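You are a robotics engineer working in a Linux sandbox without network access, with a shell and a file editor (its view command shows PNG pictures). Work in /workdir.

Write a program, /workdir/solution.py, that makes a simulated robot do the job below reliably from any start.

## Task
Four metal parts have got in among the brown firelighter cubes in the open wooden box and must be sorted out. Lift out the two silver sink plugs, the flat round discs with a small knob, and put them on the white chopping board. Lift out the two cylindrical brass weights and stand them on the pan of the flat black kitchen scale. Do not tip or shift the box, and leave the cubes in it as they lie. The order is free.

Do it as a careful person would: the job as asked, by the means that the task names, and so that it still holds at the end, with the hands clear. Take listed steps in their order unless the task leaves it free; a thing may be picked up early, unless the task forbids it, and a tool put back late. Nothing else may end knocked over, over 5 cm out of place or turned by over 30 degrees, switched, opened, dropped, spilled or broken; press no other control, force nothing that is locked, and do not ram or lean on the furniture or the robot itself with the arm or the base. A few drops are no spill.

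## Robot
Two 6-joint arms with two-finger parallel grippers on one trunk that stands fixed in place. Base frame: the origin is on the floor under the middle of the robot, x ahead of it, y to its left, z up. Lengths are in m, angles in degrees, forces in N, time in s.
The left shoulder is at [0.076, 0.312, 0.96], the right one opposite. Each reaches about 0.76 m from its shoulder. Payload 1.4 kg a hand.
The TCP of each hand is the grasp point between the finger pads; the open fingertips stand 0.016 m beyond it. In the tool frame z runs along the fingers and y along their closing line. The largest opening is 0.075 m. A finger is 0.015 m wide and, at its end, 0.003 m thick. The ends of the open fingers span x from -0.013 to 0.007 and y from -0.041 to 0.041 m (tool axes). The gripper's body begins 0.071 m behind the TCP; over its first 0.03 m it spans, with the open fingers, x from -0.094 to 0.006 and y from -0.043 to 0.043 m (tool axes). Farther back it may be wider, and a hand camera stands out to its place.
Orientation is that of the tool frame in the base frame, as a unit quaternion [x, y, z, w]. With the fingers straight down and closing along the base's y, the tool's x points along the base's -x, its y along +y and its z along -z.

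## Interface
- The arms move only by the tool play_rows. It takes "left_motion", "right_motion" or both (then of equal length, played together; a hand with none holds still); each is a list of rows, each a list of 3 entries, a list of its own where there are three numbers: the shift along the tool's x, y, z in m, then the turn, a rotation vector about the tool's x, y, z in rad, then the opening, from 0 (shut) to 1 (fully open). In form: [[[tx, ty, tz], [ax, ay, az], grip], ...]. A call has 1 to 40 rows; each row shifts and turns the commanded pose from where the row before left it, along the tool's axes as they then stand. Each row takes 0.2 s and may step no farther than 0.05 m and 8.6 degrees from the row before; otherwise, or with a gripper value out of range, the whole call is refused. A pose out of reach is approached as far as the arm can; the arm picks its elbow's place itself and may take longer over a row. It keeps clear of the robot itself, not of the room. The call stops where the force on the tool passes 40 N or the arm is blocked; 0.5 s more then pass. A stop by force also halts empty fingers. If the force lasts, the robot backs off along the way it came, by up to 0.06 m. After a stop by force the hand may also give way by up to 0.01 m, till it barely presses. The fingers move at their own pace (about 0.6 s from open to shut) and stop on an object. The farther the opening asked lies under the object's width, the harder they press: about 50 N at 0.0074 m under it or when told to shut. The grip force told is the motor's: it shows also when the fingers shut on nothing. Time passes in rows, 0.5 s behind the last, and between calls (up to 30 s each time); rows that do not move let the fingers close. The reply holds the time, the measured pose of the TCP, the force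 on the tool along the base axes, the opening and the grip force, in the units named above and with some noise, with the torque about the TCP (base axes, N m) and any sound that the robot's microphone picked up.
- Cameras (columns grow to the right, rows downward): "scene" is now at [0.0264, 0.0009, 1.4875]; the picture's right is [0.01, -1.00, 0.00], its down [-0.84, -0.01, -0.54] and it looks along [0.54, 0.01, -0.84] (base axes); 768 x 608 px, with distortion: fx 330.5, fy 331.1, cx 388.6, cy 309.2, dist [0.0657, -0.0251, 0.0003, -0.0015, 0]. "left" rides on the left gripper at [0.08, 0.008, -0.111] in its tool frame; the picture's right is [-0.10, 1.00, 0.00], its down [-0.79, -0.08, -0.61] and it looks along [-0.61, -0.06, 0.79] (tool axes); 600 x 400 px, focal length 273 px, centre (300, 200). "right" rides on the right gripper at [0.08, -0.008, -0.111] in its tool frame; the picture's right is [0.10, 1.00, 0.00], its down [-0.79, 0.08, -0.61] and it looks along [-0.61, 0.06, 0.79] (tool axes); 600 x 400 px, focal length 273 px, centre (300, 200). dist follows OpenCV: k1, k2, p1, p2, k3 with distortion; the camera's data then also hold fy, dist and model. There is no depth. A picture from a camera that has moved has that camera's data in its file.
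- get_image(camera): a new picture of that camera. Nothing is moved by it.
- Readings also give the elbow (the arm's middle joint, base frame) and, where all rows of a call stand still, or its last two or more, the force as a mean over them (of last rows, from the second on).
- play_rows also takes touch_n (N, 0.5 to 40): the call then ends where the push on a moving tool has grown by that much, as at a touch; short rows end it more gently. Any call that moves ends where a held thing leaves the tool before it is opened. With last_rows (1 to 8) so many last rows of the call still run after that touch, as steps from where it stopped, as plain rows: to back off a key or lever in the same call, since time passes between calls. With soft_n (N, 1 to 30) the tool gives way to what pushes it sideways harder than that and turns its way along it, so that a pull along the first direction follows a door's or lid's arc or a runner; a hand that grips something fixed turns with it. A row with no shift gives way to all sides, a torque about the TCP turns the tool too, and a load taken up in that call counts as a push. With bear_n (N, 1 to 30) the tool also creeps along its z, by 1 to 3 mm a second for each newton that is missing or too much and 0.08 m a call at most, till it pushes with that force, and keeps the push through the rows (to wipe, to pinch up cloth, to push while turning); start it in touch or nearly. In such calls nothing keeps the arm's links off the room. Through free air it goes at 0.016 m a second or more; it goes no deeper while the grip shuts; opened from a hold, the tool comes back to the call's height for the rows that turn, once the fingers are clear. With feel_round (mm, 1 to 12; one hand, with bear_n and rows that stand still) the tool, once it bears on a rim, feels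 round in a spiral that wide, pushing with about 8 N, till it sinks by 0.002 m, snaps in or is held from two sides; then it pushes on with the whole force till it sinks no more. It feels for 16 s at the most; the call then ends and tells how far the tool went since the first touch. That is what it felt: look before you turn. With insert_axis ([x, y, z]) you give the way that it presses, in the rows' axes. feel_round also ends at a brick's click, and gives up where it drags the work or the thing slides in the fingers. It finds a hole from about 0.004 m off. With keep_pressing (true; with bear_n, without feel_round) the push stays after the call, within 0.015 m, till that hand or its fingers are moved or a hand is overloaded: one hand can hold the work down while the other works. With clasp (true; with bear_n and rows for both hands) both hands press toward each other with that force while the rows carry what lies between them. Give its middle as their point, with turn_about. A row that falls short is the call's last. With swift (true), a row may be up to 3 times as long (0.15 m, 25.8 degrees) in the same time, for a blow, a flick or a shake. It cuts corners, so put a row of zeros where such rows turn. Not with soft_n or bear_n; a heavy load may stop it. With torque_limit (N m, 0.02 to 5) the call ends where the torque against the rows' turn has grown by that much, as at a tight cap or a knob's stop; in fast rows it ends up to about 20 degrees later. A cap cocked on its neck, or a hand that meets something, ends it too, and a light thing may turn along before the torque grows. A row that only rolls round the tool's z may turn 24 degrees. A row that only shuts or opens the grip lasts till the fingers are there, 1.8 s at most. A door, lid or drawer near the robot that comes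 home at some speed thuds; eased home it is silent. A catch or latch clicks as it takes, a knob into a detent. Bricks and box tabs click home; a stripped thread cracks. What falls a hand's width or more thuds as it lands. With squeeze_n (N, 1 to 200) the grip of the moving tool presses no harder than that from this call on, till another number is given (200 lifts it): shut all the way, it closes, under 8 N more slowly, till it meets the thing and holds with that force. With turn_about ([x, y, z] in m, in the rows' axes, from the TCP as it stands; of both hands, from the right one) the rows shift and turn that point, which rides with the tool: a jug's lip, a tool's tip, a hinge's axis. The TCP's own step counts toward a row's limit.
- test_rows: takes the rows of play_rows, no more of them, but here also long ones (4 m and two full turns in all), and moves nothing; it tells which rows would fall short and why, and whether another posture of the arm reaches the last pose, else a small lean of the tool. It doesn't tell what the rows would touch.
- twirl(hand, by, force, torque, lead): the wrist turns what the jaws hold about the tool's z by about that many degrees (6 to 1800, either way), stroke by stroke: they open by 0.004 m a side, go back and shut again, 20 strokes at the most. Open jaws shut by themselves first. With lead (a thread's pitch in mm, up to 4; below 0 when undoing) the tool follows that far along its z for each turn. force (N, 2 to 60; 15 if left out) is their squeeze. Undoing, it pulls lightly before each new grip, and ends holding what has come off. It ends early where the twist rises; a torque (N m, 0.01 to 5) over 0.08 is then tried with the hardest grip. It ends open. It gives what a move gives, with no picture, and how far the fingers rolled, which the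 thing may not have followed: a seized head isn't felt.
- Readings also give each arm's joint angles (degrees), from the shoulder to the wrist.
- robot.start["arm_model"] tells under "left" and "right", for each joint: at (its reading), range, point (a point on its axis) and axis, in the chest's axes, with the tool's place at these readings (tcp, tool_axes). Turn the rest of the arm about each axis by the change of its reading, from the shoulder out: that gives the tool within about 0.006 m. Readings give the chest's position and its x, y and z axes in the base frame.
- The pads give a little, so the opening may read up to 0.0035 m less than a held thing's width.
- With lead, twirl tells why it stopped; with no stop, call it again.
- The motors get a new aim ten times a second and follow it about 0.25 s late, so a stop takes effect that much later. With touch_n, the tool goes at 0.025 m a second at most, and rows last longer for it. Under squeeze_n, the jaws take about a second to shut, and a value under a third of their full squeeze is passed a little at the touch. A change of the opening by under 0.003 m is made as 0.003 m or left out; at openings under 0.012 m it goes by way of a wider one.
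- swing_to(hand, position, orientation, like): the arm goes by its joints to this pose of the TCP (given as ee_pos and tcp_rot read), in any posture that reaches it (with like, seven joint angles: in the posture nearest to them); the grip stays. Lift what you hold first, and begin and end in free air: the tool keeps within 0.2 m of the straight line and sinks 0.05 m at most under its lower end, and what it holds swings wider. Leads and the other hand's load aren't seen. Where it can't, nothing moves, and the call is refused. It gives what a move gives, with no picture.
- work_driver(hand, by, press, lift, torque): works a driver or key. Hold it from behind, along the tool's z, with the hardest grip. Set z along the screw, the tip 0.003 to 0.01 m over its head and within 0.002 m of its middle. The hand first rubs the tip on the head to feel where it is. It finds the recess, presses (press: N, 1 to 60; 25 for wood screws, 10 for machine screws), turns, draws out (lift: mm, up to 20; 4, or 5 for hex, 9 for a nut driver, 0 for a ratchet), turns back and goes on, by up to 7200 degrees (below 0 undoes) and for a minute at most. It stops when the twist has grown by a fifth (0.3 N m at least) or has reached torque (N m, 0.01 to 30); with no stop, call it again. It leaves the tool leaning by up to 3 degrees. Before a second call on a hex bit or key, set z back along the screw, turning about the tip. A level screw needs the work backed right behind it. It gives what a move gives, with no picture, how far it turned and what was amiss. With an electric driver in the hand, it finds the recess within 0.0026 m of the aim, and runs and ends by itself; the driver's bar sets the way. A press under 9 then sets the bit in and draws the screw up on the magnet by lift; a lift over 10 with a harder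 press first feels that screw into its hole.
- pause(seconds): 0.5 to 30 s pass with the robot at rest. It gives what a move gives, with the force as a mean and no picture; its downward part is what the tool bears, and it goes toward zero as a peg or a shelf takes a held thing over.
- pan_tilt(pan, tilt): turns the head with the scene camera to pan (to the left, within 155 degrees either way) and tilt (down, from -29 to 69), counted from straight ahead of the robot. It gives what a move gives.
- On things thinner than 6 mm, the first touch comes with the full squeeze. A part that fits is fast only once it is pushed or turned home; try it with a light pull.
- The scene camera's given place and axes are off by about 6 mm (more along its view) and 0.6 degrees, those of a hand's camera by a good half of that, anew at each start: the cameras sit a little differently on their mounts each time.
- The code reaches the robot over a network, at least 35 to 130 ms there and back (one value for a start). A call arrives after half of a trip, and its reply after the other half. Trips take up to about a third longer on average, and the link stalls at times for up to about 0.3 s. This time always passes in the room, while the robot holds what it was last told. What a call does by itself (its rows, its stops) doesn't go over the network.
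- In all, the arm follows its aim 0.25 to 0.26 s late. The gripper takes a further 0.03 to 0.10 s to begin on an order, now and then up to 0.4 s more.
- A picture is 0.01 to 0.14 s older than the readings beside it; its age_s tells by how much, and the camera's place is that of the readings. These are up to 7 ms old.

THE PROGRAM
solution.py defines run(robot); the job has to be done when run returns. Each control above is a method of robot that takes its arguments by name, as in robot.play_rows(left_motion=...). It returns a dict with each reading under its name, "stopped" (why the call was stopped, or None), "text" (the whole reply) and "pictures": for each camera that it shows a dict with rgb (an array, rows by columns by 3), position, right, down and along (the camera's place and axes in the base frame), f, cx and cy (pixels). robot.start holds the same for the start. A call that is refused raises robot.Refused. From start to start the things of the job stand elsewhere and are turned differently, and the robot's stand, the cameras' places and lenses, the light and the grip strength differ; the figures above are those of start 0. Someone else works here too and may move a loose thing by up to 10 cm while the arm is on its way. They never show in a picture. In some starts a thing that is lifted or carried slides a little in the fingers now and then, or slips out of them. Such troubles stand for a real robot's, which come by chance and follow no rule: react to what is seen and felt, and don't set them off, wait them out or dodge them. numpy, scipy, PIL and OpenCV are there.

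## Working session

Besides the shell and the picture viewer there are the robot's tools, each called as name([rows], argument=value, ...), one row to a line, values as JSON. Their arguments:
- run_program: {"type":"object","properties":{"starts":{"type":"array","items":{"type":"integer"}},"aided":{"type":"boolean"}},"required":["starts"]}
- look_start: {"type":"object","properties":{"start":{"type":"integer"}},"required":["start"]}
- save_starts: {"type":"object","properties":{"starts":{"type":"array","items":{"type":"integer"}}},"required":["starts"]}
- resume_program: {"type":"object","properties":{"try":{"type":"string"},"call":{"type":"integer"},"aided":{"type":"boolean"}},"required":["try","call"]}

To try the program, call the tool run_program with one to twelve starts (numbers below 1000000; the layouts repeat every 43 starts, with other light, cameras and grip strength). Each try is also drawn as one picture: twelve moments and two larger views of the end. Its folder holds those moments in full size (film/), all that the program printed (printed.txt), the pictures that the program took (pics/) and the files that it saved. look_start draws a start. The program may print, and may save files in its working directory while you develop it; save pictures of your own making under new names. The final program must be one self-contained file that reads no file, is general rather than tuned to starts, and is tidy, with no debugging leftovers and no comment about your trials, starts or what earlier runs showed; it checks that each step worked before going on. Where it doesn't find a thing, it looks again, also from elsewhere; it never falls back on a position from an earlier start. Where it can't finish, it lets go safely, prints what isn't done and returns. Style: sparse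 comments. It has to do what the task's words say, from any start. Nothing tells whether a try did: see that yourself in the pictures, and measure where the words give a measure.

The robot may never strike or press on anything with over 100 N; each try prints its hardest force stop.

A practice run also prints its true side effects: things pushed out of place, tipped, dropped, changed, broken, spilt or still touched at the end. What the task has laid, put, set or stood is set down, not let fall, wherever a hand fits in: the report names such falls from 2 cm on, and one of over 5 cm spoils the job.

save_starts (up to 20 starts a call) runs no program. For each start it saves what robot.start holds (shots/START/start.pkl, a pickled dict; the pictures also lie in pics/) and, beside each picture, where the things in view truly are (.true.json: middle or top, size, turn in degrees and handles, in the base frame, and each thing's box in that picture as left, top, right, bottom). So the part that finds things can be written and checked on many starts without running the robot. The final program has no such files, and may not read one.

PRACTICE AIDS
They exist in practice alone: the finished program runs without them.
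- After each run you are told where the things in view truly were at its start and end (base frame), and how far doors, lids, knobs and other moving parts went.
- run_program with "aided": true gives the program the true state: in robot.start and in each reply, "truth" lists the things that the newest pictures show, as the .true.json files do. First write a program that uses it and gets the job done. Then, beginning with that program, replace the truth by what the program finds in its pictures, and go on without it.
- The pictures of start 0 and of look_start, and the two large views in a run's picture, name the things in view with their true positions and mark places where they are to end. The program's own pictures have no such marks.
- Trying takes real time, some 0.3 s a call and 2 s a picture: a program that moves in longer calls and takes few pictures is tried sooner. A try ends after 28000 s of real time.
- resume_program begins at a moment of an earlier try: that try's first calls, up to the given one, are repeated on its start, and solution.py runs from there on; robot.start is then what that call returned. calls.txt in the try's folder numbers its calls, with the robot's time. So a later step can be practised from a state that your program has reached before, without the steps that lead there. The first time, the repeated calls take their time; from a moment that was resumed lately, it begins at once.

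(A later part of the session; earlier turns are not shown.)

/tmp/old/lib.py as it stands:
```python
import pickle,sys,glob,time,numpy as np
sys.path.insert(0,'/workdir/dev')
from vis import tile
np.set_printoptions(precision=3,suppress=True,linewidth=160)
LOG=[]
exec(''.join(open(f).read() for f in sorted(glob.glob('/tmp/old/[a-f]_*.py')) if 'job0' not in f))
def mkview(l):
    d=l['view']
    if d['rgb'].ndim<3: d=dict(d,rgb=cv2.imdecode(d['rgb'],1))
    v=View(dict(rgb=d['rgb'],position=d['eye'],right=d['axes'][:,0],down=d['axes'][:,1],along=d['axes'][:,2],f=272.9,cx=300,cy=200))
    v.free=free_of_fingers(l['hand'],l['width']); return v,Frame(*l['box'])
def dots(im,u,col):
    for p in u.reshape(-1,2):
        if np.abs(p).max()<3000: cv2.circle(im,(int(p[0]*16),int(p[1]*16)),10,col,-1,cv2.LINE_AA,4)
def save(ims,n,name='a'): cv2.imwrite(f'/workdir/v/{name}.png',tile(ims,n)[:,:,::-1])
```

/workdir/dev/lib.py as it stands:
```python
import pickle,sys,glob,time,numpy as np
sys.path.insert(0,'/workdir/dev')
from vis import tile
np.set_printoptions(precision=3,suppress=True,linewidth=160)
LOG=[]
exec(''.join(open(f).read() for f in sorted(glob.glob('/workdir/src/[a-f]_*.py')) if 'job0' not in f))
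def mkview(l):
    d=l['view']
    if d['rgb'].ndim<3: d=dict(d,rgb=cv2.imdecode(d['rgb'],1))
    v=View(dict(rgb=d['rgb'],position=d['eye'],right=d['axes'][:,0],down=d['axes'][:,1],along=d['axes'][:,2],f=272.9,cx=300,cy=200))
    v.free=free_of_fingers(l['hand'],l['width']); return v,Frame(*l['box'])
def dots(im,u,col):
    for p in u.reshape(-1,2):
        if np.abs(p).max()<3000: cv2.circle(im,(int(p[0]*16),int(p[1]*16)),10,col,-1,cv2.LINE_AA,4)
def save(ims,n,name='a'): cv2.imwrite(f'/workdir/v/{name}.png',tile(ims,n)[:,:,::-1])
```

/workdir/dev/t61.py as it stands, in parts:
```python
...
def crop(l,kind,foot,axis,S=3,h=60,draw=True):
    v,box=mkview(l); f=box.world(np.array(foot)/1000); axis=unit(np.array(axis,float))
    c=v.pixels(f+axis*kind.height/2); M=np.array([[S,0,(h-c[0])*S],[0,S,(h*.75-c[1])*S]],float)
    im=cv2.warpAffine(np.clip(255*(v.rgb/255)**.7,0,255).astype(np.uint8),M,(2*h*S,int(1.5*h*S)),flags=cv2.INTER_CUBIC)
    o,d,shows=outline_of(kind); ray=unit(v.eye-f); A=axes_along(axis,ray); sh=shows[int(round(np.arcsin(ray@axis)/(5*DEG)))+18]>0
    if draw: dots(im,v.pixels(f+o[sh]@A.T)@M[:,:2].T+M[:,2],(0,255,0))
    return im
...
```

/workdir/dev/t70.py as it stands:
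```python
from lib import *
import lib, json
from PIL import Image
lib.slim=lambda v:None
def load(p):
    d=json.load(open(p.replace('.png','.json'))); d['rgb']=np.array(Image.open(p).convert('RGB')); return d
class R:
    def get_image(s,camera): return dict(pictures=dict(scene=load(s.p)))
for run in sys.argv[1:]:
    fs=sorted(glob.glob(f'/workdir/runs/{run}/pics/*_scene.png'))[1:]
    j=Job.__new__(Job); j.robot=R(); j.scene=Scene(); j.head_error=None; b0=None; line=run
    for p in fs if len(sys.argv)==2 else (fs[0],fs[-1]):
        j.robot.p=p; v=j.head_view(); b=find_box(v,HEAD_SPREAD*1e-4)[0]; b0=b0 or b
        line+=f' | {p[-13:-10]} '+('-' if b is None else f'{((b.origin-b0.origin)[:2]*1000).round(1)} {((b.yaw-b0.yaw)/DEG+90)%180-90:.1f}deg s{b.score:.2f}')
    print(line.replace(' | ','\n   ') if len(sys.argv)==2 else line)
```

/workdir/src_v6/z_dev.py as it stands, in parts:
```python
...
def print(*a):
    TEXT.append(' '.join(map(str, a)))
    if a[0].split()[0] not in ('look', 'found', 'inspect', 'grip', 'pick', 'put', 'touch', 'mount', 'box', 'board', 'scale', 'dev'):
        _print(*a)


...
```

run_program(starts=[256,257,258,259,260,261,262,263,264,265,266,267])

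```text
start 256: the program ran to its end; ended at 827 s after 594 calls; force stops 0; side effects: none; picture: runs/057_start256/film.png
truly, at the start (base frame, m): plug middle [0.47, 0.264, 0.93], turned 90.0 degrees; chopping board top [0.737, -0.185, 0.919], turned 178.0 degrees; plug middle [0.51, 0.068, 0.93], turned 90.0 degrees; two hundred gram weight middle [0.49, 0.136, 0.94], turned 90.0 degrees; kitchen scale pan top [0.68, 0.148, 0.928], turned 180.0 degrees; hundred gram weight middle [0.49, 0.196, 0.935], turned 90.0 degrees; firelighter cube middle [0.535, 0.266, 0.926], turned 90.0 degrees; island chest top drawer middle [0.61, -0.116, 0.785], slid to 0.0 (shut 0.0, open 0.44); firelighter cube middle [0.445, 0.136, 0.926], turned 90.0 degrees; kindling box middle [0.49, 0.166, 0.945], turned -180.0 degrees; firelighter cube middle [0.535, 0.196, 0.926], turned 90.0 degrees; chopping board middle [0.737, -0.185, 0.914], turned 175.0 degrees; island chest second drawer middle [0.61, -0.116, 0.655], slid to 0.0 (shut 0.0, open 0.44)
truly, at the end (base frame, m): plug middle [0.68, -0.178, 0.932], turned 48.0 degrees; chopping board top [0.737, -0.185, 0.919], turned 178.0 degrees; plug middle [0.673, -0.283, 0.932], turned 110.0 degrees; two hundred gram weight middle [0.653, 0.178, 0.951], turned 101.0 degrees; kitchen scale pan top [0.68, 0.148, 0.928], turned -180.0 degrees; hundred gram weight middle [0.65, 0.119, 0.946], turned 70.0 degrees; firelighter cube middle [0.535, 0.266, 0.926], turned 90.0 degrees; kindling box middle [0.49, 0.166, 0.945], turned -180.0 degrees; firelighter cube middle [0.445, 0.136, 0.926], turned 90.0 degrees; firelighter cube middle [0.535, 0.196, 0.926], turned 90.0 degrees; kitchen scale tare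 button middle [0.625, 0.252, 0.929], slid to -0.0 (shut 0.0, open 0.002)
truly, parts that move: island chest top drawer slides from 0 (shut) to 440 (open) mm: 0 at the start, 0 to 0 on the way, 0 at the end; island chest second drawer slides from 0 (shut) to 440 (open) mm: 0 at the start, 0 to 0 on the way, 0 at the end; kitchen scale tare button slides from 0 (shut) to 2 (open) mm: -0 at the start, -0 to -0 on the way, -0 at the end
The small weight has to be tried again: it is not in the fingers.
The large weight has to be tried again: the left arm stopped: stopped in row 2 (left hand): the held thing left the tool; the commanded pose is now the measured one.
The plug has to be tried again: the right arm stopped: stopped in row 1 (right hand): the held thing left the tool; the commanded pose is now the measured one.

start 257: the program ran to its end; ended at 509 s after 366 calls; force stops 0; side effects: none; picture: runs/057_start257/film.png
truly, at the start (base frame, m): plug middle [0.524, 0.028, 0.93], turned 90.0 degrees; chopping board top [0.729, -0.385, 0.919], turned 90.0 degrees; plug middle [0.564, -0.168, 0.93], turned 90.0 degrees; two hundred gram weight middle [0.544, -0.1, 0.94], turned 90.0 degrees; kitchen scale pan top [0.734, -0.088, 0.928], turned 180.0 degrees; hundred gram weight middle [0.544, -0.04, 0.935], turned 90.0 degrees; firelighter cube middle [0.589, 0.03, 0.926], turned 90.0 degrees
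truly, at the end (base frame, m): plug middle [0.613, -0.43, 0.932], turned 67.0 degrees; chopping board top [0.729, -0.385, 0.919], turned 90.0 degrees; plug middle [0.622, -0.32, 0.932], turned 101.0 degrees; two hundred gram weight middle [0.696, -0.111, 0.951], turned 91.0 degrees; kitchen scale pan top [0.734, -0.088, 0.928], turned 180.0 degrees; hundred gram weight middle [0.696, -0.067, 0.946], turned 114.0 degrees
truly, parts that move: kitchen scale tare button slides from 0 (shut) to 2 (open) mm: -0 at the start, -0 to -0 on the way, -0 at the end; island chest top drawer slides from 0 (shut) to 440 (open) mm: 0 at the start, 0 to 0 on the way, 0 at the end; island chest second drawer slides from 0 (shut) to 440 (open) mm: 0 at the start, 0 to 0 on the way, 0 at the end
The large weight has to be tried again: the right arm stopped: stopped in row 1 (right hand): the held thing left the tool; the commanded pose is now the measured one.

start 258: the program ran to its end; ended at 465 s after 372 calls; force stops 0; side effects: none; picture: runs/057_start258/film.png
truly, at the start (base frame, m): plug middle [0.47, 0.264, 0.93], turned 90.0 degrees; chopping board top [0.675, -0.149, 0.919], turned 90.0 degrees; plug middle [0.51, 0.068, 0.93], turned 90.0 degrees; two hundred gram weight middle [0.49, 0.136, 0.94], turned 90.0 degrees; kitchen scale pan top [0.68, 0.148, 0.928], turned 180.0 degrees; hundred gram weight middle [0.49, 0.196, 0.935], turned 90.0 degrees; firelighter cube middle [0.535, 0.266, 0.926], turned 90.0 degrees; firelighter cube middle [0.445, 0.136, 0.926], turned 90.0 degrees; kindling box middle [0.49, 0.166, 0.945], turned -180.0 degrees; chopping board middle [0.675, -0.149, 0.914], turned 87.0 degrees; firelighter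 cube middle [0.535, 0.196, 0.926], turned 90.0 degrees
truly, at the end (base frame, m): plug middle [0.676, -0.096, 0.932], turned 89.0 degrees; chopping board top [0.675, -0.149, 0.919], turned 90.0 degrees; plug middle [0.569, -0.088, 0.932], turned 83.0 degrees; two hundred gram weight middle [0.65, 0.116, 0.951], turned 78.0 degrees; kitchen scale pan top [0.68, 0.148, 0.928], turned -180.0 degrees; hundred gram weight middle [0.651, 0.175, 0.946], turned 85.0 degrees; firelighter cube middle [0.535, 0.266, 0.926], turned 90.0 degrees; kindling box middle [0.49, 0.166, 0.945], turned -180.0 degrees; firelighter cube middle [0.445, 0.136, 0.926], turned 90.0 degrees; firelighter cube middle [0.535, 0.196, 0.926], turned 90.0 degrees; kitchen scale tare button middle [0.625, 0.252, 0.929], slid to -0.0 (shut 0.0, open 0.002)
truly, parts that move: kitchen scale tare button slides from 0 (shut) to 2 (open) mm: -0 at the start, -0 to -0 on the way, -0 at the end; island chest top drawer slides from 0 (shut) to 440 (open) mm: 0 at the start, 0 to 0 on the way, 0 at the end; island chest second drawer slides from 0 (shut) to 440 (open) mm: 0 at the start, 0 to 0 on the way, 0 at the end; island chest third drawer slides from 0 (shut) to 440 (open) mm: 0 at the start, 0 to 0 on the way, 0 at the end

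start 259: the program ran to its end; ended at 389 s after 292 calls; force stops 0; side effects: none; picture: runs/057_start259/film.png
truly, at the start (base frame, m): plug middle [0.381, 0.228, 0.93], turned 90.0 degrees; chopping board top [0.49, -0.215, 0.919], turned -79.0 degrees; plug middle [0.421, 0.032, 0.93], turned 90.0 degrees; two hundred gram weight middle [0.401, 0.1, 0.94], turned 90.0 degrees; kitchen scale pan top [0.591, 0.112, 0.928], turned 180.0 degrees; hundred gram weight middle [0.401, 0.16, 0.935], turned 90.0 degrees; firelighter cube middle [0.446, 0.23, 0.926], turned 90.0 degrees; kindling box middle [0.401, 0.13, 0.945], turned -180.0 degrees; firelighter cube middle [0.446, 0.16, 0.926], turned 90.0 degrees; firelighter cube middle [0.356, 0.1, 0.926], turned 90.0 degrees; kitchen scale tare button middle [0.536, 0.216, 0.929], slid to -0.0 (shut 0.0, open 0.002); kitchen scale middle [0.591, 0.13, 0.919], turned 180.0 degrees; chopping board middle [0.49, -0.215, 0.914], turned -82.0 degrees
truly, at the end (base frame, m): plug middle [0.375, -0.149, 0.932], turned 13.0 degrees; chopping board top [0.49, -0.215, 0.919], turned -79.0 degrees; plug middle [0.392, -0.226, 0.932], turned 24.0 degrees; two hundred gram weight middle [0.558, 0.08, 0.951], turned 95.0 degrees; kitchen scale pan top [0.591, 0.112, 0.928], turned -180.0 degrees; hundred gram weight middle [0.556, 0.14, 0.946], turned 97.0 degrees; firelighter cube middle [0.446, 0.23, 0.926], turned 90.0 degrees; chopping board middle [0.49, -0.215, 0.914], turned -82.0 degrees; firelighter cube middle [0.446, 0.16, 0.926], turned 90.0 degrees; kindling box middle [0.401, 0.13, 0.945], turned 180.0 degrees; kitchen scale tare button middle [0.536, 0.216, 0.929], slid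 to -0.0 (shut 0.0, open 0.002); firelighter cube middle [0.356, 0.1, 0.926], turned 90.0 degrees
truly, parts that move: kitchen scale tare button slides from 0 (shut) to 2 (open) mm: -0 at the start, -0 to -0 on the way, -0 at the end; island chest top drawer slides from 0 (shut) to 440 (open) mm: 0 at the start, 0 to 0 on the way, 0 at the end

start 260: the program ran to its end; ended at 514 s after 427 calls; force stops 0; side effects: none; picture: runs/057_start260/film.png
truly, at the start (base frame, m): plug middle [0.47, 0.302, 0.93], turned 90.0 degrees; chopping board top [0.695, -0.116, 0.919], turned 82.0 degrees; plug middle [0.51, 0.106, 0.93], turned 90.0 degrees; two hundred gram weight middle [0.49, 0.174, 0.94], turned 90.0 degrees; kitchen scale pan top [0.68, 0.186, 0.928], turned -180.0 degrees; hundred gram weight middle [0.49, 0.234, 0.935], turned 90.0 degrees; firelighter cube middle [0.535, 0.304, 0.926], turned 90.0 degrees; firelighter cube middle [0.445, 0.174, 0.926], turned 90.0 degrees; kindling box middle [0.49, 0.204, 0.945], turned -180.0 degrees; island chest top drawer middle [0.61, -0.116, 0.785], slid to 0.0 (shut 0.0, open 0.44); firelighter cube middle [0.535, 0.234, 0.926], turned 90.0 degrees; chopping board middle [0.695, -0.116, 0.914], turned 79.0 degrees; island chest second drawer middle [0.61, -0.116, 0.655], slid to 0.0 (shut 0.0, open 0.44); kitchen scale tare button middle [0.625, 0.29, 0.929], slid to -0.0 (shut 0.0, open 0.002)
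truly, at the end (base frame, m): plug middle [0.587, -0.146, 0.932], turned -16.0 degrees; chopping board top [0.695, -0.116, 0.919], turned 82.0 degrees; plug middle [0.604, -0.043, 0.932], turned 89.0 degrees; two hundred gram weight middle [0.653, 0.156, 0.951], turned 77.0 degrees; kitchen scale pan top [0.68, 0.186, 0.928], turned -180.0 degrees; hundred gram weight middle [0.656, 0.215, 0.946], turned 83.0 degrees; firelighter cube middle [0.535, 0.304, 0.926], turned 90.0 degrees; kindling box middle [0.49, 0.204, 0.945], turned -180.0 degrees; firelighter cube middle [0.445, 0.174, 0.926], turned 90.0 degrees; firelighter cube middle [0.535, 0.234, 0.926], turned 90.0 degrees; kitchen scale tare button middle [0.625, 0.29, 0.929], slid to -0.0 (shut 0.0, open 0.002)
truly, parts that move: island chest top drawer slides from 0 (shut) to 440 (open) mm: 0 at the start, 0 to 0 on the way, 0 at the end; island chest second drawer slides from 0 (shut) to 440 (open) mm: 0 at the start, 0 to 0 on the way, 0 at the end; kitchen scale tare button slides from 0 (shut) to 2 (open) mm: -0 at the start, -0 to -0 on the way, -0 at the end
The plug has to be tried again: it is not in the fingers.

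start 261: the program ran to its end; ended at 490 s after 371 calls; force stops 0; side effects: none; picture: runs/057_start261/film.png
truly, at the start (base frame, m): plug middle [0.47, 0.27, 0.93], turned 90.0 degrees; chopping board top [0.684, -0.257, 0.919], turned -179.0 degrees; plug middle [0.51, 0.074, 0.93], turned 90.0 degrees; two hundred gram weight middle [0.49, 0.142, 0.94], turned 90.0 degrees; kitchen scale pan top [0.68, 0.154, 0.928], turned 180.0 degrees; hundred gram weight middle [0.49, 0.202, 0.935], turned 90.0 degrees; firelighter cube middle [0.445, 0.142, 0.926], turned 90.0 degrees; kindling box middle [0.49, 0.172, 0.945], turned -180.0 degrees; firelighter cube middle [0.535, 0.272, 0.926], turned 90.0 degrees; firelighter cube middle [0.535, 0.202, 0.926], turned 90.0 degrees; kitchen scale tare button middle [0.625, 0.258, 0.929], slid to -0.0 (shut 0.0, open 0.002); kitchen scale middle [0.68, 0.172, 0.919], turned 180.0 degrees
truly, at the end (base frame, m): plug middle [0.624, -0.354, 0.932], turned 26.0 degrees; chopping board top [0.684, -0.257, 0.919], turned -179.0 degrees; plug middle [0.628, -0.146, 0.932], turned 114.0 degrees; two hundred gram weight middle [0.655, 0.125, 0.951], turned 78.0 degrees; kitchen scale pan top [0.68, 0.154, 0.928], turned -180.0 degrees; hundred gram weight middle [0.652, 0.185, 0.946], turned 84.0 degrees; firelighter cube middle [0.535, 0.272, 0.926], turned 90.0 degrees; kindling box middle [0.49, 0.172, 0.945], turned -180.0 degrees; firelighter cube middle [0.445, 0.142, 0.926], turned 90.0 degrees; firelighter cube middle [0.535, 0.202, 0.926], turned 90.0 degrees; kitchen scale tare button middle [0.625, 0.258, 0.929], slid to -0.0 (shut 0.0, open 0.002)
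truly, parts that move: kitchen scale tare button slides from 0 (shut) to 2 (open) mm: -0 at the start, -0 to -0 on the way, -0 at the end; island chest top drawer slides from 0 (shut) to 440 (open) mm: 0 at the start, 0 to 0 on the way, 0 at the end

start 262: the program ran to its end; ended at 570 s after 421 calls; force stops 0; side effects: none; picture: runs/057_start262/film.png
truly, at the start (base frame, m): plug middle [0.47, 0.224, 0.93], turned 90.0 degrees; chopping board top [0.72, -0.266, 0.919], turned 28.0 degrees; plug middle [0.51, 0.028, 0.93], turned 90.0 degrees; two hundred gram weight middle [0.49, 0.096, 0.94], turned 90.0 degrees; kitchen scale pan top [0.68, 0.108, 0.928], turned 180.0 degrees; hundred gram weight middle [0.49, 0.156, 0.935], turned 90.0 degrees; firelighter cube middle [0.535, 0.226, 0.926], turned 90.0 degrees; kindling box middle [0.49, 0.126, 0.945], turned -180.0 degrees; firelighter cube middle [0.535, 0.156, 0.926], turned 90.0 degrees; kitchen scale tare button middle [0.625, 0.212, 0.929], slid to -0.0 (shut 0.0, open 0.002); kitchen scale middle [0.68, 0.126, 0.919], turned 180.0 degrees
truly, at the end (base frame, m): plug middle [0.723, -0.141, 0.932], turned 59.0 degrees; chopping board top [0.72, -0.266, 0.919], turned 28.0 degrees; plug middle [0.631, -0.186, 0.932], turned 115.0 degrees; two hundred gram weight middle [0.635, 0.093, 0.951], turned 80.0 degrees; kitchen scale pan top [0.68, 0.108, 0.928], turned -180.0 degrees; hundred gram weight middle [0.655, 0.135, 0.946], turned 78.0 degrees; firelighter cube middle [0.535, 0.226, 0.926], turned 90.0 degrees; kindling box middle [0.49, 0.126, 0.945], turned -180.0 degrees; firelighter cube middle [0.445, 0.096, 0.926], turned 90.0 degrees; firelighter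 cube middle [0.535, 0.156, 0.926], turned 90.0 degrees
truly, parts that move: kitchen scale tare button slides from 0 (shut) to 2 (open) mm: -0 at the start, -0 to -0 on the way, -0 at the end; island chest top drawer slides from 0 (shut) to 440 (open) mm: 0 at the start, 0 to 0 on the way, 0 at the end
The large weight has to be tried again: it is not in the fingers.

start 263: the program ran to its end; ended at 492 s after 373 calls; force stops 0; side effects: none; picture: runs/057_start263/film.png
truly, at the start (base frame, m): plug middle [0.47, 0.251, 0.93], turned 90.0 degrees; chopping board top [0.696, -0.185, 0.919], turned 82.0 degrees; plug middle [0.51, 0.055, 0.93], turned 90.0 degrees; two hundred gram weight middle [0.49, 0.123, 0.94], turned 90.0 degrees; kitchen scale pan top [0.68, 0.135, 0.928], turned -180.0 degrees; hundred gram weight middle [0.49, 0.183, 0.935], turned 90.0 degrees; firelighter cube middle [0.535, 0.253, 0.926], turned 90.0 degrees; chopping board middle [0.696, -0.185, 0.914], turned 79.0 degrees; kindling box middle [0.49, 0.153, 0.945], turned -180.0 degrees; island chest top drawer middle [0.61, -0.066, 0.785], slid to 0.0 (shut 0.0, open 0.44); firelighter cube middle [0.535, 0.183, 0.926], turned 90.0 degrees
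truly, at the end (base frame, m): plug middle [0.605, -0.108, 0.932], turned 60.0 degrees; chopping board top [0.696, -0.185, 0.919], turned 82.0 degrees; plug middle [0.632, -0.225, 0.932], turned 107.0 degrees; two hundred gram weight middle [0.653, 0.103, 0.951], turned 70.0 degrees; kitchen scale pan top [0.68, 0.135, 0.928], turned -180.0 degrees; hundred gram weight middle [0.652, 0.164, 0.946], turned 84.0 degrees; firelighter cube middle [0.535, 0.253, 0.926], turned 90.0 degrees; kindling box middle [0.49, 0.153, 0.945], turned -180.0 degrees; firelighter cube middle [0.445, 0.123, 0.926], turned 90.0 degrees; firelighter cube middle [0.535, 0.183, 0.926], turned 90.0 degrees; kitchen scale tare button middle [0.625, 0.239, 0.929], slid to -0.0 (shut 0.0, open 0.002)
truly, parts that move: island chest top drawer slides from 0 (shut) to 440 (open) mm: 0 at the start, 0 to 0 on the way, 0 at the end; kitchen scale tare button slides from 0 (shut) to 2 (open) mm: -0 at the start, -0 to -0 on the way, -0 at the end; island chest second drawer slides from 0 (shut) to 440 (open) mm: 0 at the start, 0 to 0 on the way, 0 at the end

start 264: the program ran to its end; ended at 490 s after 369 calls; force stops 0; side effects: none; picture: runs/057_start264/film.png
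truly, at the start (base frame, m): plug middle [0.52, 0.21, 0.93], turned 90.0 degrees; chopping board top [0.682, -0.185, 0.919], turned 96.0 degrees; plug middle [0.56, 0.014, 0.93], turned 90.0 degrees; two hundred gram weight middle [0.54, 0.082, 0.94], turned 90.0 degrees; kitchen scale pan top [0.73, 0.094, 0.928], turned -180.0 degrees; hundred gram weight middle [0.54, 0.142, 0.935], turned 90.0 degrees; firelighter cube middle [0.585, 0.212, 0.926], turned 90.0 degrees; kindling box middle [0.54, 0.112, 0.945], turned -180.0 degrees; firelighter cube middle [0.585, 0.142, 0.926], turned 90.0 degrees; kitchen scale tare button middle [0.675, 0.198, 0.929], slid to -0.0 (shut 0.0, open 0.002); chopping board middle [0.682, -0.185, 0.914], turned 93.0 degrees; island chest top drawer middle [0.66, -0.066, 0.785], slid to 0.0 (shut 0.0, open 0.44)
truly, at the end (base frame, m): plug middle [0.68, -0.182, 0.932], turned 82.0 degrees; chopping board top [0.682, -0.185, 0.919], turned 96.0 degrees; plug middle [0.565, -0.131, 0.932], turned 83.0 degrees; two hundred gram weight middle [0.682, 0.063, 0.951], turned 77.0 degrees; kitchen scale pan top [0.73, 0.094, 0.928], turned -180.0 degrees; hundred gram weight middle [0.683, 0.12, 0.946], turned 84.0 degrees; firelighter cube middle [0.585, 0.212, 0.926], turned 90.0 degrees; kindling box middle [0.54, 0.112, 0.945], turned -180.0 degrees; firelighter cube middle [0.585, 0.142, 0.926], turned 90.0 degrees
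truly, parts that move: kitchen scale tare button slides from 0 (shut) to 2 (open) mm: -0 at the start, -0 to -0 on the way, -0 at the end; island chest top drawer slides from 0 (shut) to 440 (open) mm: 0 at the start, 0 to 0 on the way, 0 at the end; island chest second drawer slides from 0 (shut) to 440 (open) mm: 0 at the start, 0 to 0 on the way, 0 at the end; island chest third drawer slides from 0 (shut) to 440 (open) mm: 0 at the start, 0 to 0 on the way, 0 at the end

start 265: the program ran to its end; ended at 349 s after 295 calls; force stops 0; side effects: none; picture: runs/057_start265/film.png
truly, at the start (base frame, m): plug middle [0.47, 0.091, 0.93], turned 90.0 degrees; chopping board top [0.718, -0.319, 0.919], turned -176.0 degrees; plug middle [0.51, -0.105, 0.93], turned 90.0 degrees; two hundred gram weight middle [0.49, -0.037, 0.94], turned 90.0 degrees; kitchen scale pan top [0.68, -0.025, 0.928], turned -180.0 degrees; hundred gram weight middle [0.49, 0.023, 0.935], turned 90.0 degrees; firelighter cube middle [0.535, 0.093, 0.926], turned 90.0 degrees; kindling box middle [0.49, -0.007, 0.945], turned -180.0 degrees; firelighter cube middle [0.535, 0.023, 0.926], turned 90.0 degrees; kitchen scale tare button middle [0.625, 0.079, 0.929], slid to -0.0 (shut 0.0, open 0.002)
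truly, at the end (base frame, m): plug middle [0.655, -0.214, 0.932], turned 96.0 degrees; chopping board top [0.718, -0.319, 0.919], turned -176.0 degrees; plug middle [0.656, -0.32, 0.932], turned 101.0 degrees; two hundred gram weight middle [0.654, -0.053, 0.951], turned 106.0 degrees; kitchen scale pan top [0.68, -0.025, 0.928], turned 180.0 degrees; hundred gram weight middle [0.652, 0.019, 0.946], turned 73.0 degrees
truly, parts that move: kitchen scale tare button slides from 0 (shut) to 2 (open) mm: -0 at the start, -0 to -0 on the way, -0 at the end; island chest top drawer slides from 0 (shut) to 440 (open) mm: 0 at the start, 0 to 0 on the way, 0 at the end; island chest second drawer slides from 0 (shut) to 440 (open) mm: 0 at the start, 0 to 0 on the way, 0 at the end

start 266: the program ran to its end; ended at 677 s after 502 calls; force stops 0; side effects: none; picture: runs/057_start266/film.png
truly, at the start (base frame, m): plug middle [0.47, 0.248, 0.93], turned 90.0 degrees; chopping board top [0.708, -0.216, 0.919], turned -74.0 degrees; plug middle [0.51, 0.052, 0.93], turned 90.0 degrees; two hundred gram weight middle [0.49, 0.12, 0.94], turned 90.0 degrees; kitchen scale pan top [0.68, 0.132, 0.928], turned 180.0 degrees; hundred gram weight middle [0.49, 0.18, 0.935], turned 90.0 degrees; firelighter cube middle [0.535, 0.25, 0.926], turned 90.0 degrees; kindling box middle [0.49, 0.15, 0.945], turned -180.0 degrees; firelighter cube middle [0.535, 0.18, 0.926], turned 90.0 degrees; kitchen scale tare button middle [0.625, 0.236, 0.929], slid to -0.0 (shut 0.0, open 0.002); kitchen scale middle [0.68, 0.15, 0.919], turned 180.0 degrees
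truly, at the end (base frame, m): plug middle [0.641, -0.169, 0.932], turned 74.0 degrees; chopping board top [0.708, -0.216, 0.919], turned -74.0 degrees; plug middle [0.618, -0.289, 0.932], turned 101.0 degrees; two hundred gram weight middle [0.651, 0.161, 0.951], turned 83.0 degrees; kitchen scale pan top [0.68, 0.132, 0.928], turned -180.0 degrees; hundred gram weight middle [0.654, 0.1, 0.946], turned 50.0 degrees; firelighter cube middle [0.535, 0.25, 0.926], turned 90.0 degrees; kindling box middle [0.49, 0.15, 0.945], turned -180.0 degrees; firelighter cube middle [0.445, 0.12, 0.926], turned 90.0 degrees; firelighter cube middle [0.535, 0.18, 0.926], turned 90.0 degrees; kitchen scale tare button middle [0.625, 0.236, 0.929], slid to -0.0 (shut 0.0, open 0.002)
truly, parts that move: kitchen scale tare button slides from 0 (shut) to 2 (open) mm: -0 at the start, -0 to -0 on the way, -0 at the end; island chest top drawer slides from 0 (shut) to 440 (open) mm: 0 at the start, 0 to 0 on the way, 0 at the end
The small weight has to be tried again: it is not in the fingers.

start 267: the program ran to its end; ended at 400 s after 289 calls; force stops 0; side effects: none; picture: runs/057_start267/film.png
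truly, at the start (base frame, m): plug middle [0.519, 0.028, 0.93], turned 90.0 degrees; chopping board top [0.724, -0.385, 0.919], turned 90.0 degrees; plug middle [0.559, -0.168, 0.93], turned 90.0 degrees; two hundred gram weight middle [0.539, -0.1, 0.94], turned 90.0 degrees; kitchen scale pan top [0.729, -0.088, 0.928], turned 180.0 degrees; hundred gram weight middle [0.539, -0.04, 0.935], turned 90.0 degrees; firelighter cube middle [0.584, 0.03, 0.926], turned 90.0 degrees; kindling box middle [0.539, -0.07, 0.945], turned -180.0 degrees
truly, at the end (base frame, m): plug middle [0.615, -0.426, 0.932], turned 64.0 degrees; chopping board top [0.724, -0.385, 0.919], turned 90.0 degrees; plug middle [0.621, -0.317, 0.932], turned 99.0 degrees; two hundred gram weight middle [0.687, -0.114, 0.951], turned 100.0 degrees; kitchen scale pan top [0.729, -0.088, 0.928], turned 180.0 degrees; hundred gram weight middle [0.701, -0.056, 0.946], turned 106.0 degrees; firelighter cube middle [0.494, -0.1, 0.926], turned 90.0 degrees
truly, parts that move: kitchen scale tare button slides from 0 (shut) to 2 (open) mm: -0 at the start, -0 to -0 on the way, -0 at the end; island chest top drawer slides from 0 (shut) to 440 (open) mm: 0 at the start, 0 to 0 on the way, 0 at the end; island chest second drawer slides from 0 (shut) to 440 (open) mm: 0 at the start, 0 to 0 on the way, 0 at the end
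```

```bash
cd /workdir/dev; python3 t70.py $(cd ../runs; ls -d 057_*) 2>&1 | grep '^057'; python3 - <<'EOF'
import numpy as np
# start: board x,y,turn; two plugs; pan x,y; large; small
D={244:((.633,-.139,83),(.539,-.064),(.498,-.169),(.71,.212),(.685,.184),(.686,.242)),
245:((.632,-.251,27),(.645,-.127),(.545,-.171),(.68,.123),(.652,.09),(.655,.152)),
246:((.613,-.169,94),(.614,-.11),(.503,-.114),(.68,.122),(.649,.091),(.646,.149)),
247:((.586,-.283,-79),(.584,-.282),(.474,-.241),(.603,.062),(.574,.027),(.576,.087)),
248:((.69,-.234,96),(.691,-.175),(.59,-.182),(.68,.096),(.658,.063),(.655,.125)),
250:((.675,-.242,90),(.572,-.179),(.566,-.288),(.68,.055),(.652,.023),(.651,.083)),
251:((.708,-.217,178),(.651,-.209),(.639,-.313),(.601,.112),(.571,.084),(.573,.142)),
252:((.712,-.212,-87),(.6,-.151),(.595,-.26),(.598,.112),(.569,.081),(.57,.142)),
253:((.665,-.242,90),(.564,-.178),(.558,-.281),(.656,.062),(.631,.031),(.628,.091)),
254:((.717,-.17,158),(.669,-.146),(.62,-.241),(.68,.196),(.653,.226),(.65,.165)),
255:((.603,-.261,88),(.61,-.204),(.492,-.307),(.622,.062),(.633,.041),(.594,.092)),
256:((.737,-.185,178),(.68,-.178),(.673,-.283),(.68,.148),(.653,.178),(.65,.119)),
257:((.729,-.385,90),(.613,-.43),(.622,-.32),(.734,-.088),(.696,-.111),(.696,-.067)),
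258:((.675,-.149,90),(.676,-.096),(.569,-.088),(.68,.148),(.65,.116),(.651,.175)),
259:((.49,-.215,-79),(.375,-.149),(.392,-.226),(.591,.112),(.558,.08),(.556,.14)),
260:((.695,-.116,82),(.587,-.146),(.604,-.043),(.68,.186),(.653,.156),(.656,.215)),
261:((.684,-.257,-179),(.624,-.354),(.628,-.146),(.68,.154),(.655,.125),(.652,.185)),
262:((.72,-.266,28),(.723,-.141),(.631,-.186),(.68,.108),(.635,.093),(.655,.135)),
263:((.696,-.185,82),(.605,-.108),(.632,-.225),(.68,.135),(.653,.103),(.652,.164)),
264:((.682,-.185,96),(.68,-.182),(.565,-.131),(.73,.094),(.682,.063),(.683,.12)),
265:((.718,-.319,-176),(.655,-.214),(.656,-.32),(.68,-.025),(.654,-.053),(.652,.019)),
266:((.708,-.216,-74),(.641,-.169),(.618,-.289),(.68,.132),(.651,.161),(.654,.1)),
267:((.724,-.385,90),(.615,-.426),(.621,-.317),(.729,-.088),(.687,-.114),(.701,-.056))}
for k,(b,p1,p2,pan,H,L) in D.items():
    a=np.radians(b[2]-3); R=np.array([[np.cos(a),-np.sin(a)],[np.sin(a),np.cos(a)]])
    m=[(np.array([.125,.175])-abs((np.array(p)-b[:2])@R)).min()-.034 for p in (p1,p2)]
    w=[(np.array([.073,.07])-abs(np.array(p)-pan)).min()-r for p,r in ((H,.0155),(L,.012))]
    print(k,'edge margins mm',np.round(np.array(m+w)*1000), 'plug gap',round((np.linalg.norm(np.subtract(p1,p2))-.068)*1000))
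EOF
cd /workdir; python3 - <<'EOF'
import glob
from PIL import Image, ImageDraw
runs=['057_start257','057_start265','057_start267','057_start256','056_start250','056_start253']
o=Image.new('RGB',(4*450,3*300))
for i,r in enumerate(runs):
    fs=sorted(glob.glob(f'runs/{r}/pics/*_scene.png'))
    for j,f in enumerate((fs[1],fs[-1])):
        m=Image.open(f).convert('RGB').crop((265,215,565,415)).resize((450,300),Image.LANCZOS).point(lambda v:int(255*(v/255)**0.7))
        ImageDraw.Draw(m).text((4,4),r+(' end' if j else ' start'),fill=(0,255,0)); o.paste(m,((i%2*2+j)*450,i//2*300))
o.save('v/a.png')
EOF
```

```text
057_start256 | 007 [0. 0.] 0.0deg s1.00 | 632 [-0.1  0.1] -0.1deg s1.00
057_start257 | 007 [0. 0.] 0.0deg s1.00 | 393 [-1.  -0.3] 0.1deg s1.00
057_start258 | 007 [0. 0.] 0.0deg s1.00 | 405 [-0.2 -0. ] -0.1deg s1.00
057_start259 | 007 [0. 0.] 0.0deg s1.00 | 321 [-0.1 -0. ] -0.0deg s1.00
057_start260 | 007 [0. 0.] 0.0deg s1.00 | 460 [-0.2 -0. ] -0.1deg s1.00
057_start261 | 007 [0. 0.] 0.0deg s1.00 | 405 [-0.2  0.1] -0.0deg s1.00
057_start262 | 007 [0. 0.] 0.0deg s1.00 | 457 [-0.1 -0. ] -0.0deg s1.00
057_start263 | 007 [0. 0.] 0.0deg s1.00 | 407 [-0.3 -0. ] -0.1deg s1.00
057_start264 | 007 [0. 0.] 0.0deg s1.00 | 403 [-0.3  0. ] -0.0deg s1.00
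057_start265 | 007 [0. 0.] 0.0deg s1.00 | 324 [-0.1 -0. ] -0.0deg s1.00
057_start266 | 007 [0. 0.] 0.0deg s1.00 | 532 [-0.2  0.1] 0.0deg s1.00
057_start267 | 007 [0. 0.] 0.0deg s1.00 | 318 [-0. -0.] -0.0deg s0.99
244 edge margins mm [33. 13. 27. 28.] plug gap 45
245 edge margins mm [29. 33. 22. 29.] plug gap 41
246 edge margins mm [32. 32. 24. 27.] plug gap 43
247 edge margins mm [90. 34. 20. 33.] plug gap 49
248 edge margins mm [32. 34. 22. 29.] plug gap 33
250 edge margins mm [33. 35. 23. 30.] plug gap 41
251 edge margins mm [34. 31. 27. 28.] plug gap 37
252 edge margins mm [29. 24. 24. 28.] plug gap 41
253 edge margins mm [32. 36. 24. 29.] plug gap 35
254 edge margins mm [37. 33. 25. 27.] plug gap 39
255 edge margins mm [34. 34. 34. 28.] plug gap 89
256 edge margins mm [34. 36. 25. 29.] plug gap 37
257 edge margins mm [28. 31. 19. 23.] plug gap 42
258 edge margins mm [38. 32. 23. 31.] plug gap 39
259 edge margins mm [10. 42. 23. 26.] plug gap 11
260 edge margins mm [41. 37. 25. 29.] plug gap 36
261 edge margins mm [34. 31. 26. 27.] plug gap 140
262 edge margins mm [29. 31. 12. 31.] plug gap 34
263 edge margins mm [33. 40. 22. 29.] plug gap 52
264 edge margins mm [88. 27. 10. 14.] plug gap 58
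265 edge margins mm [30. 29. 27. 14.] plug gap 38
266 edge margins mm [30. 37. 26. 26.] plug gap 54
267 edge margins mm [34. 28. 16. 26.] plug gap 41
```

View /workdir/v/a.png

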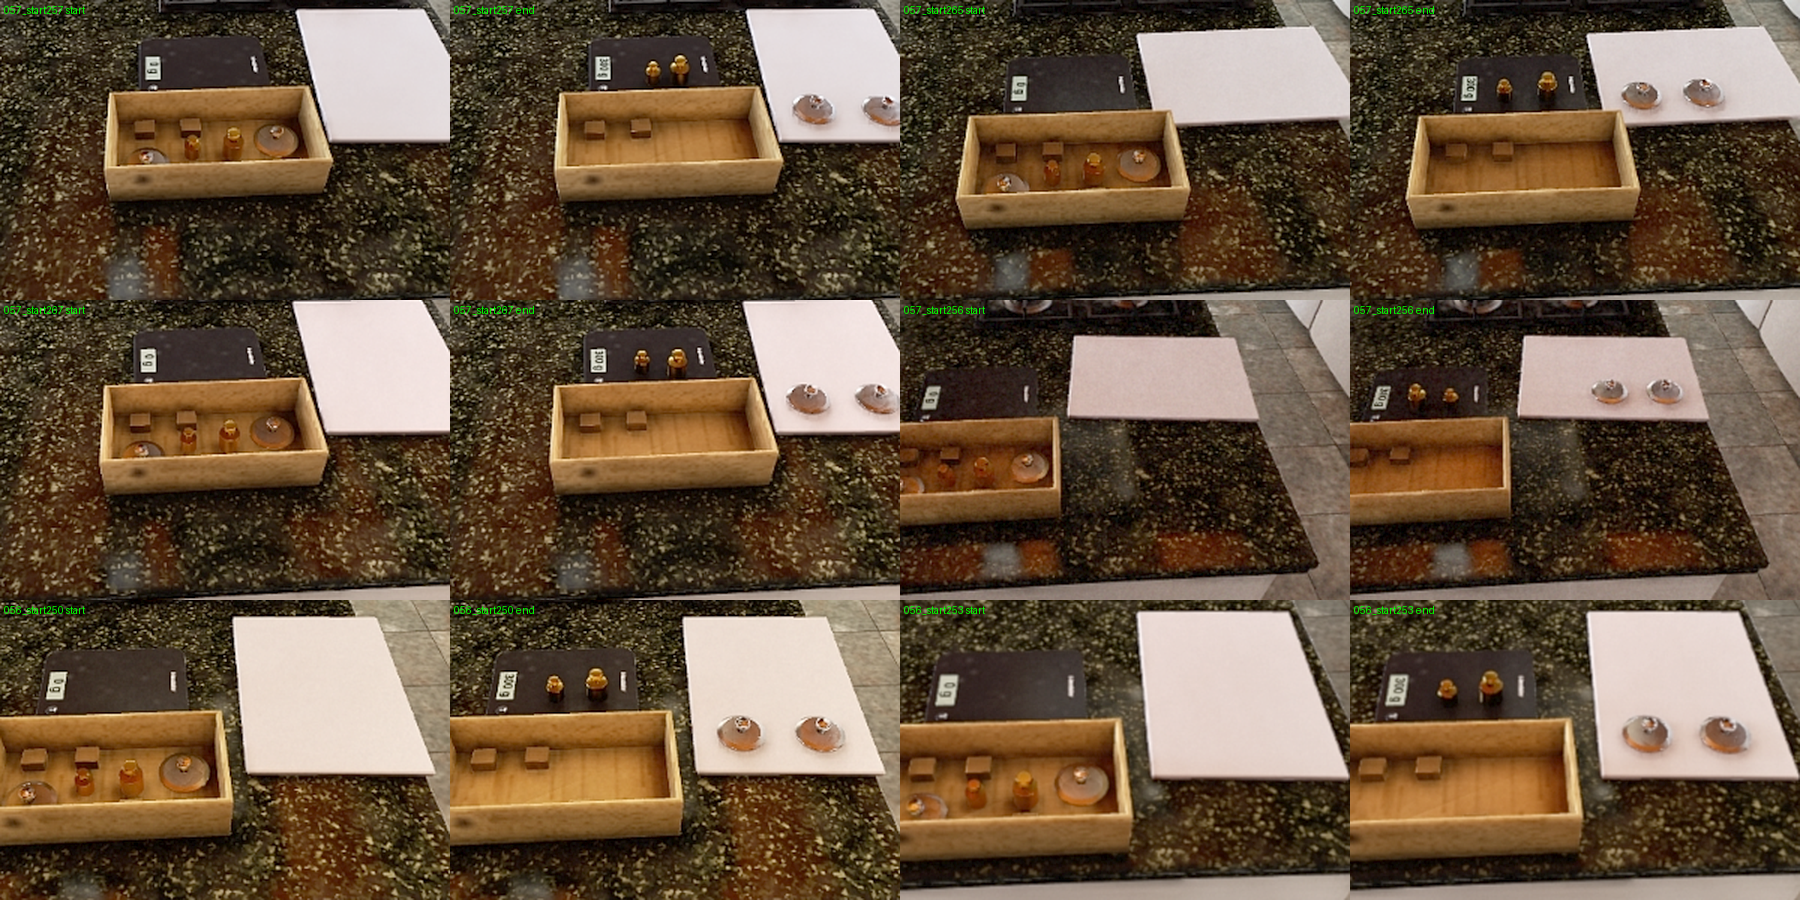

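```bash
cd /workdir && md5sum solution.py src_v6/solution_final.py && python3 -m py_compile solution.py && echo compiles && wc -l solution.py && grep -nE "open\(|pickle|imwrite|np\.save|np\.load|truth" solution.py || true
```

```text
a24dcaea89eca85fe5b4ff73acced794  solution.py
a24dcaea89eca85fe5b4ff73acced794  src_v6/solution_final.py
compiles
1442 solution.py
705:        """How far the nearest joint, as read or in truth, is from its limit, with some bend kept in the elbow."""
```

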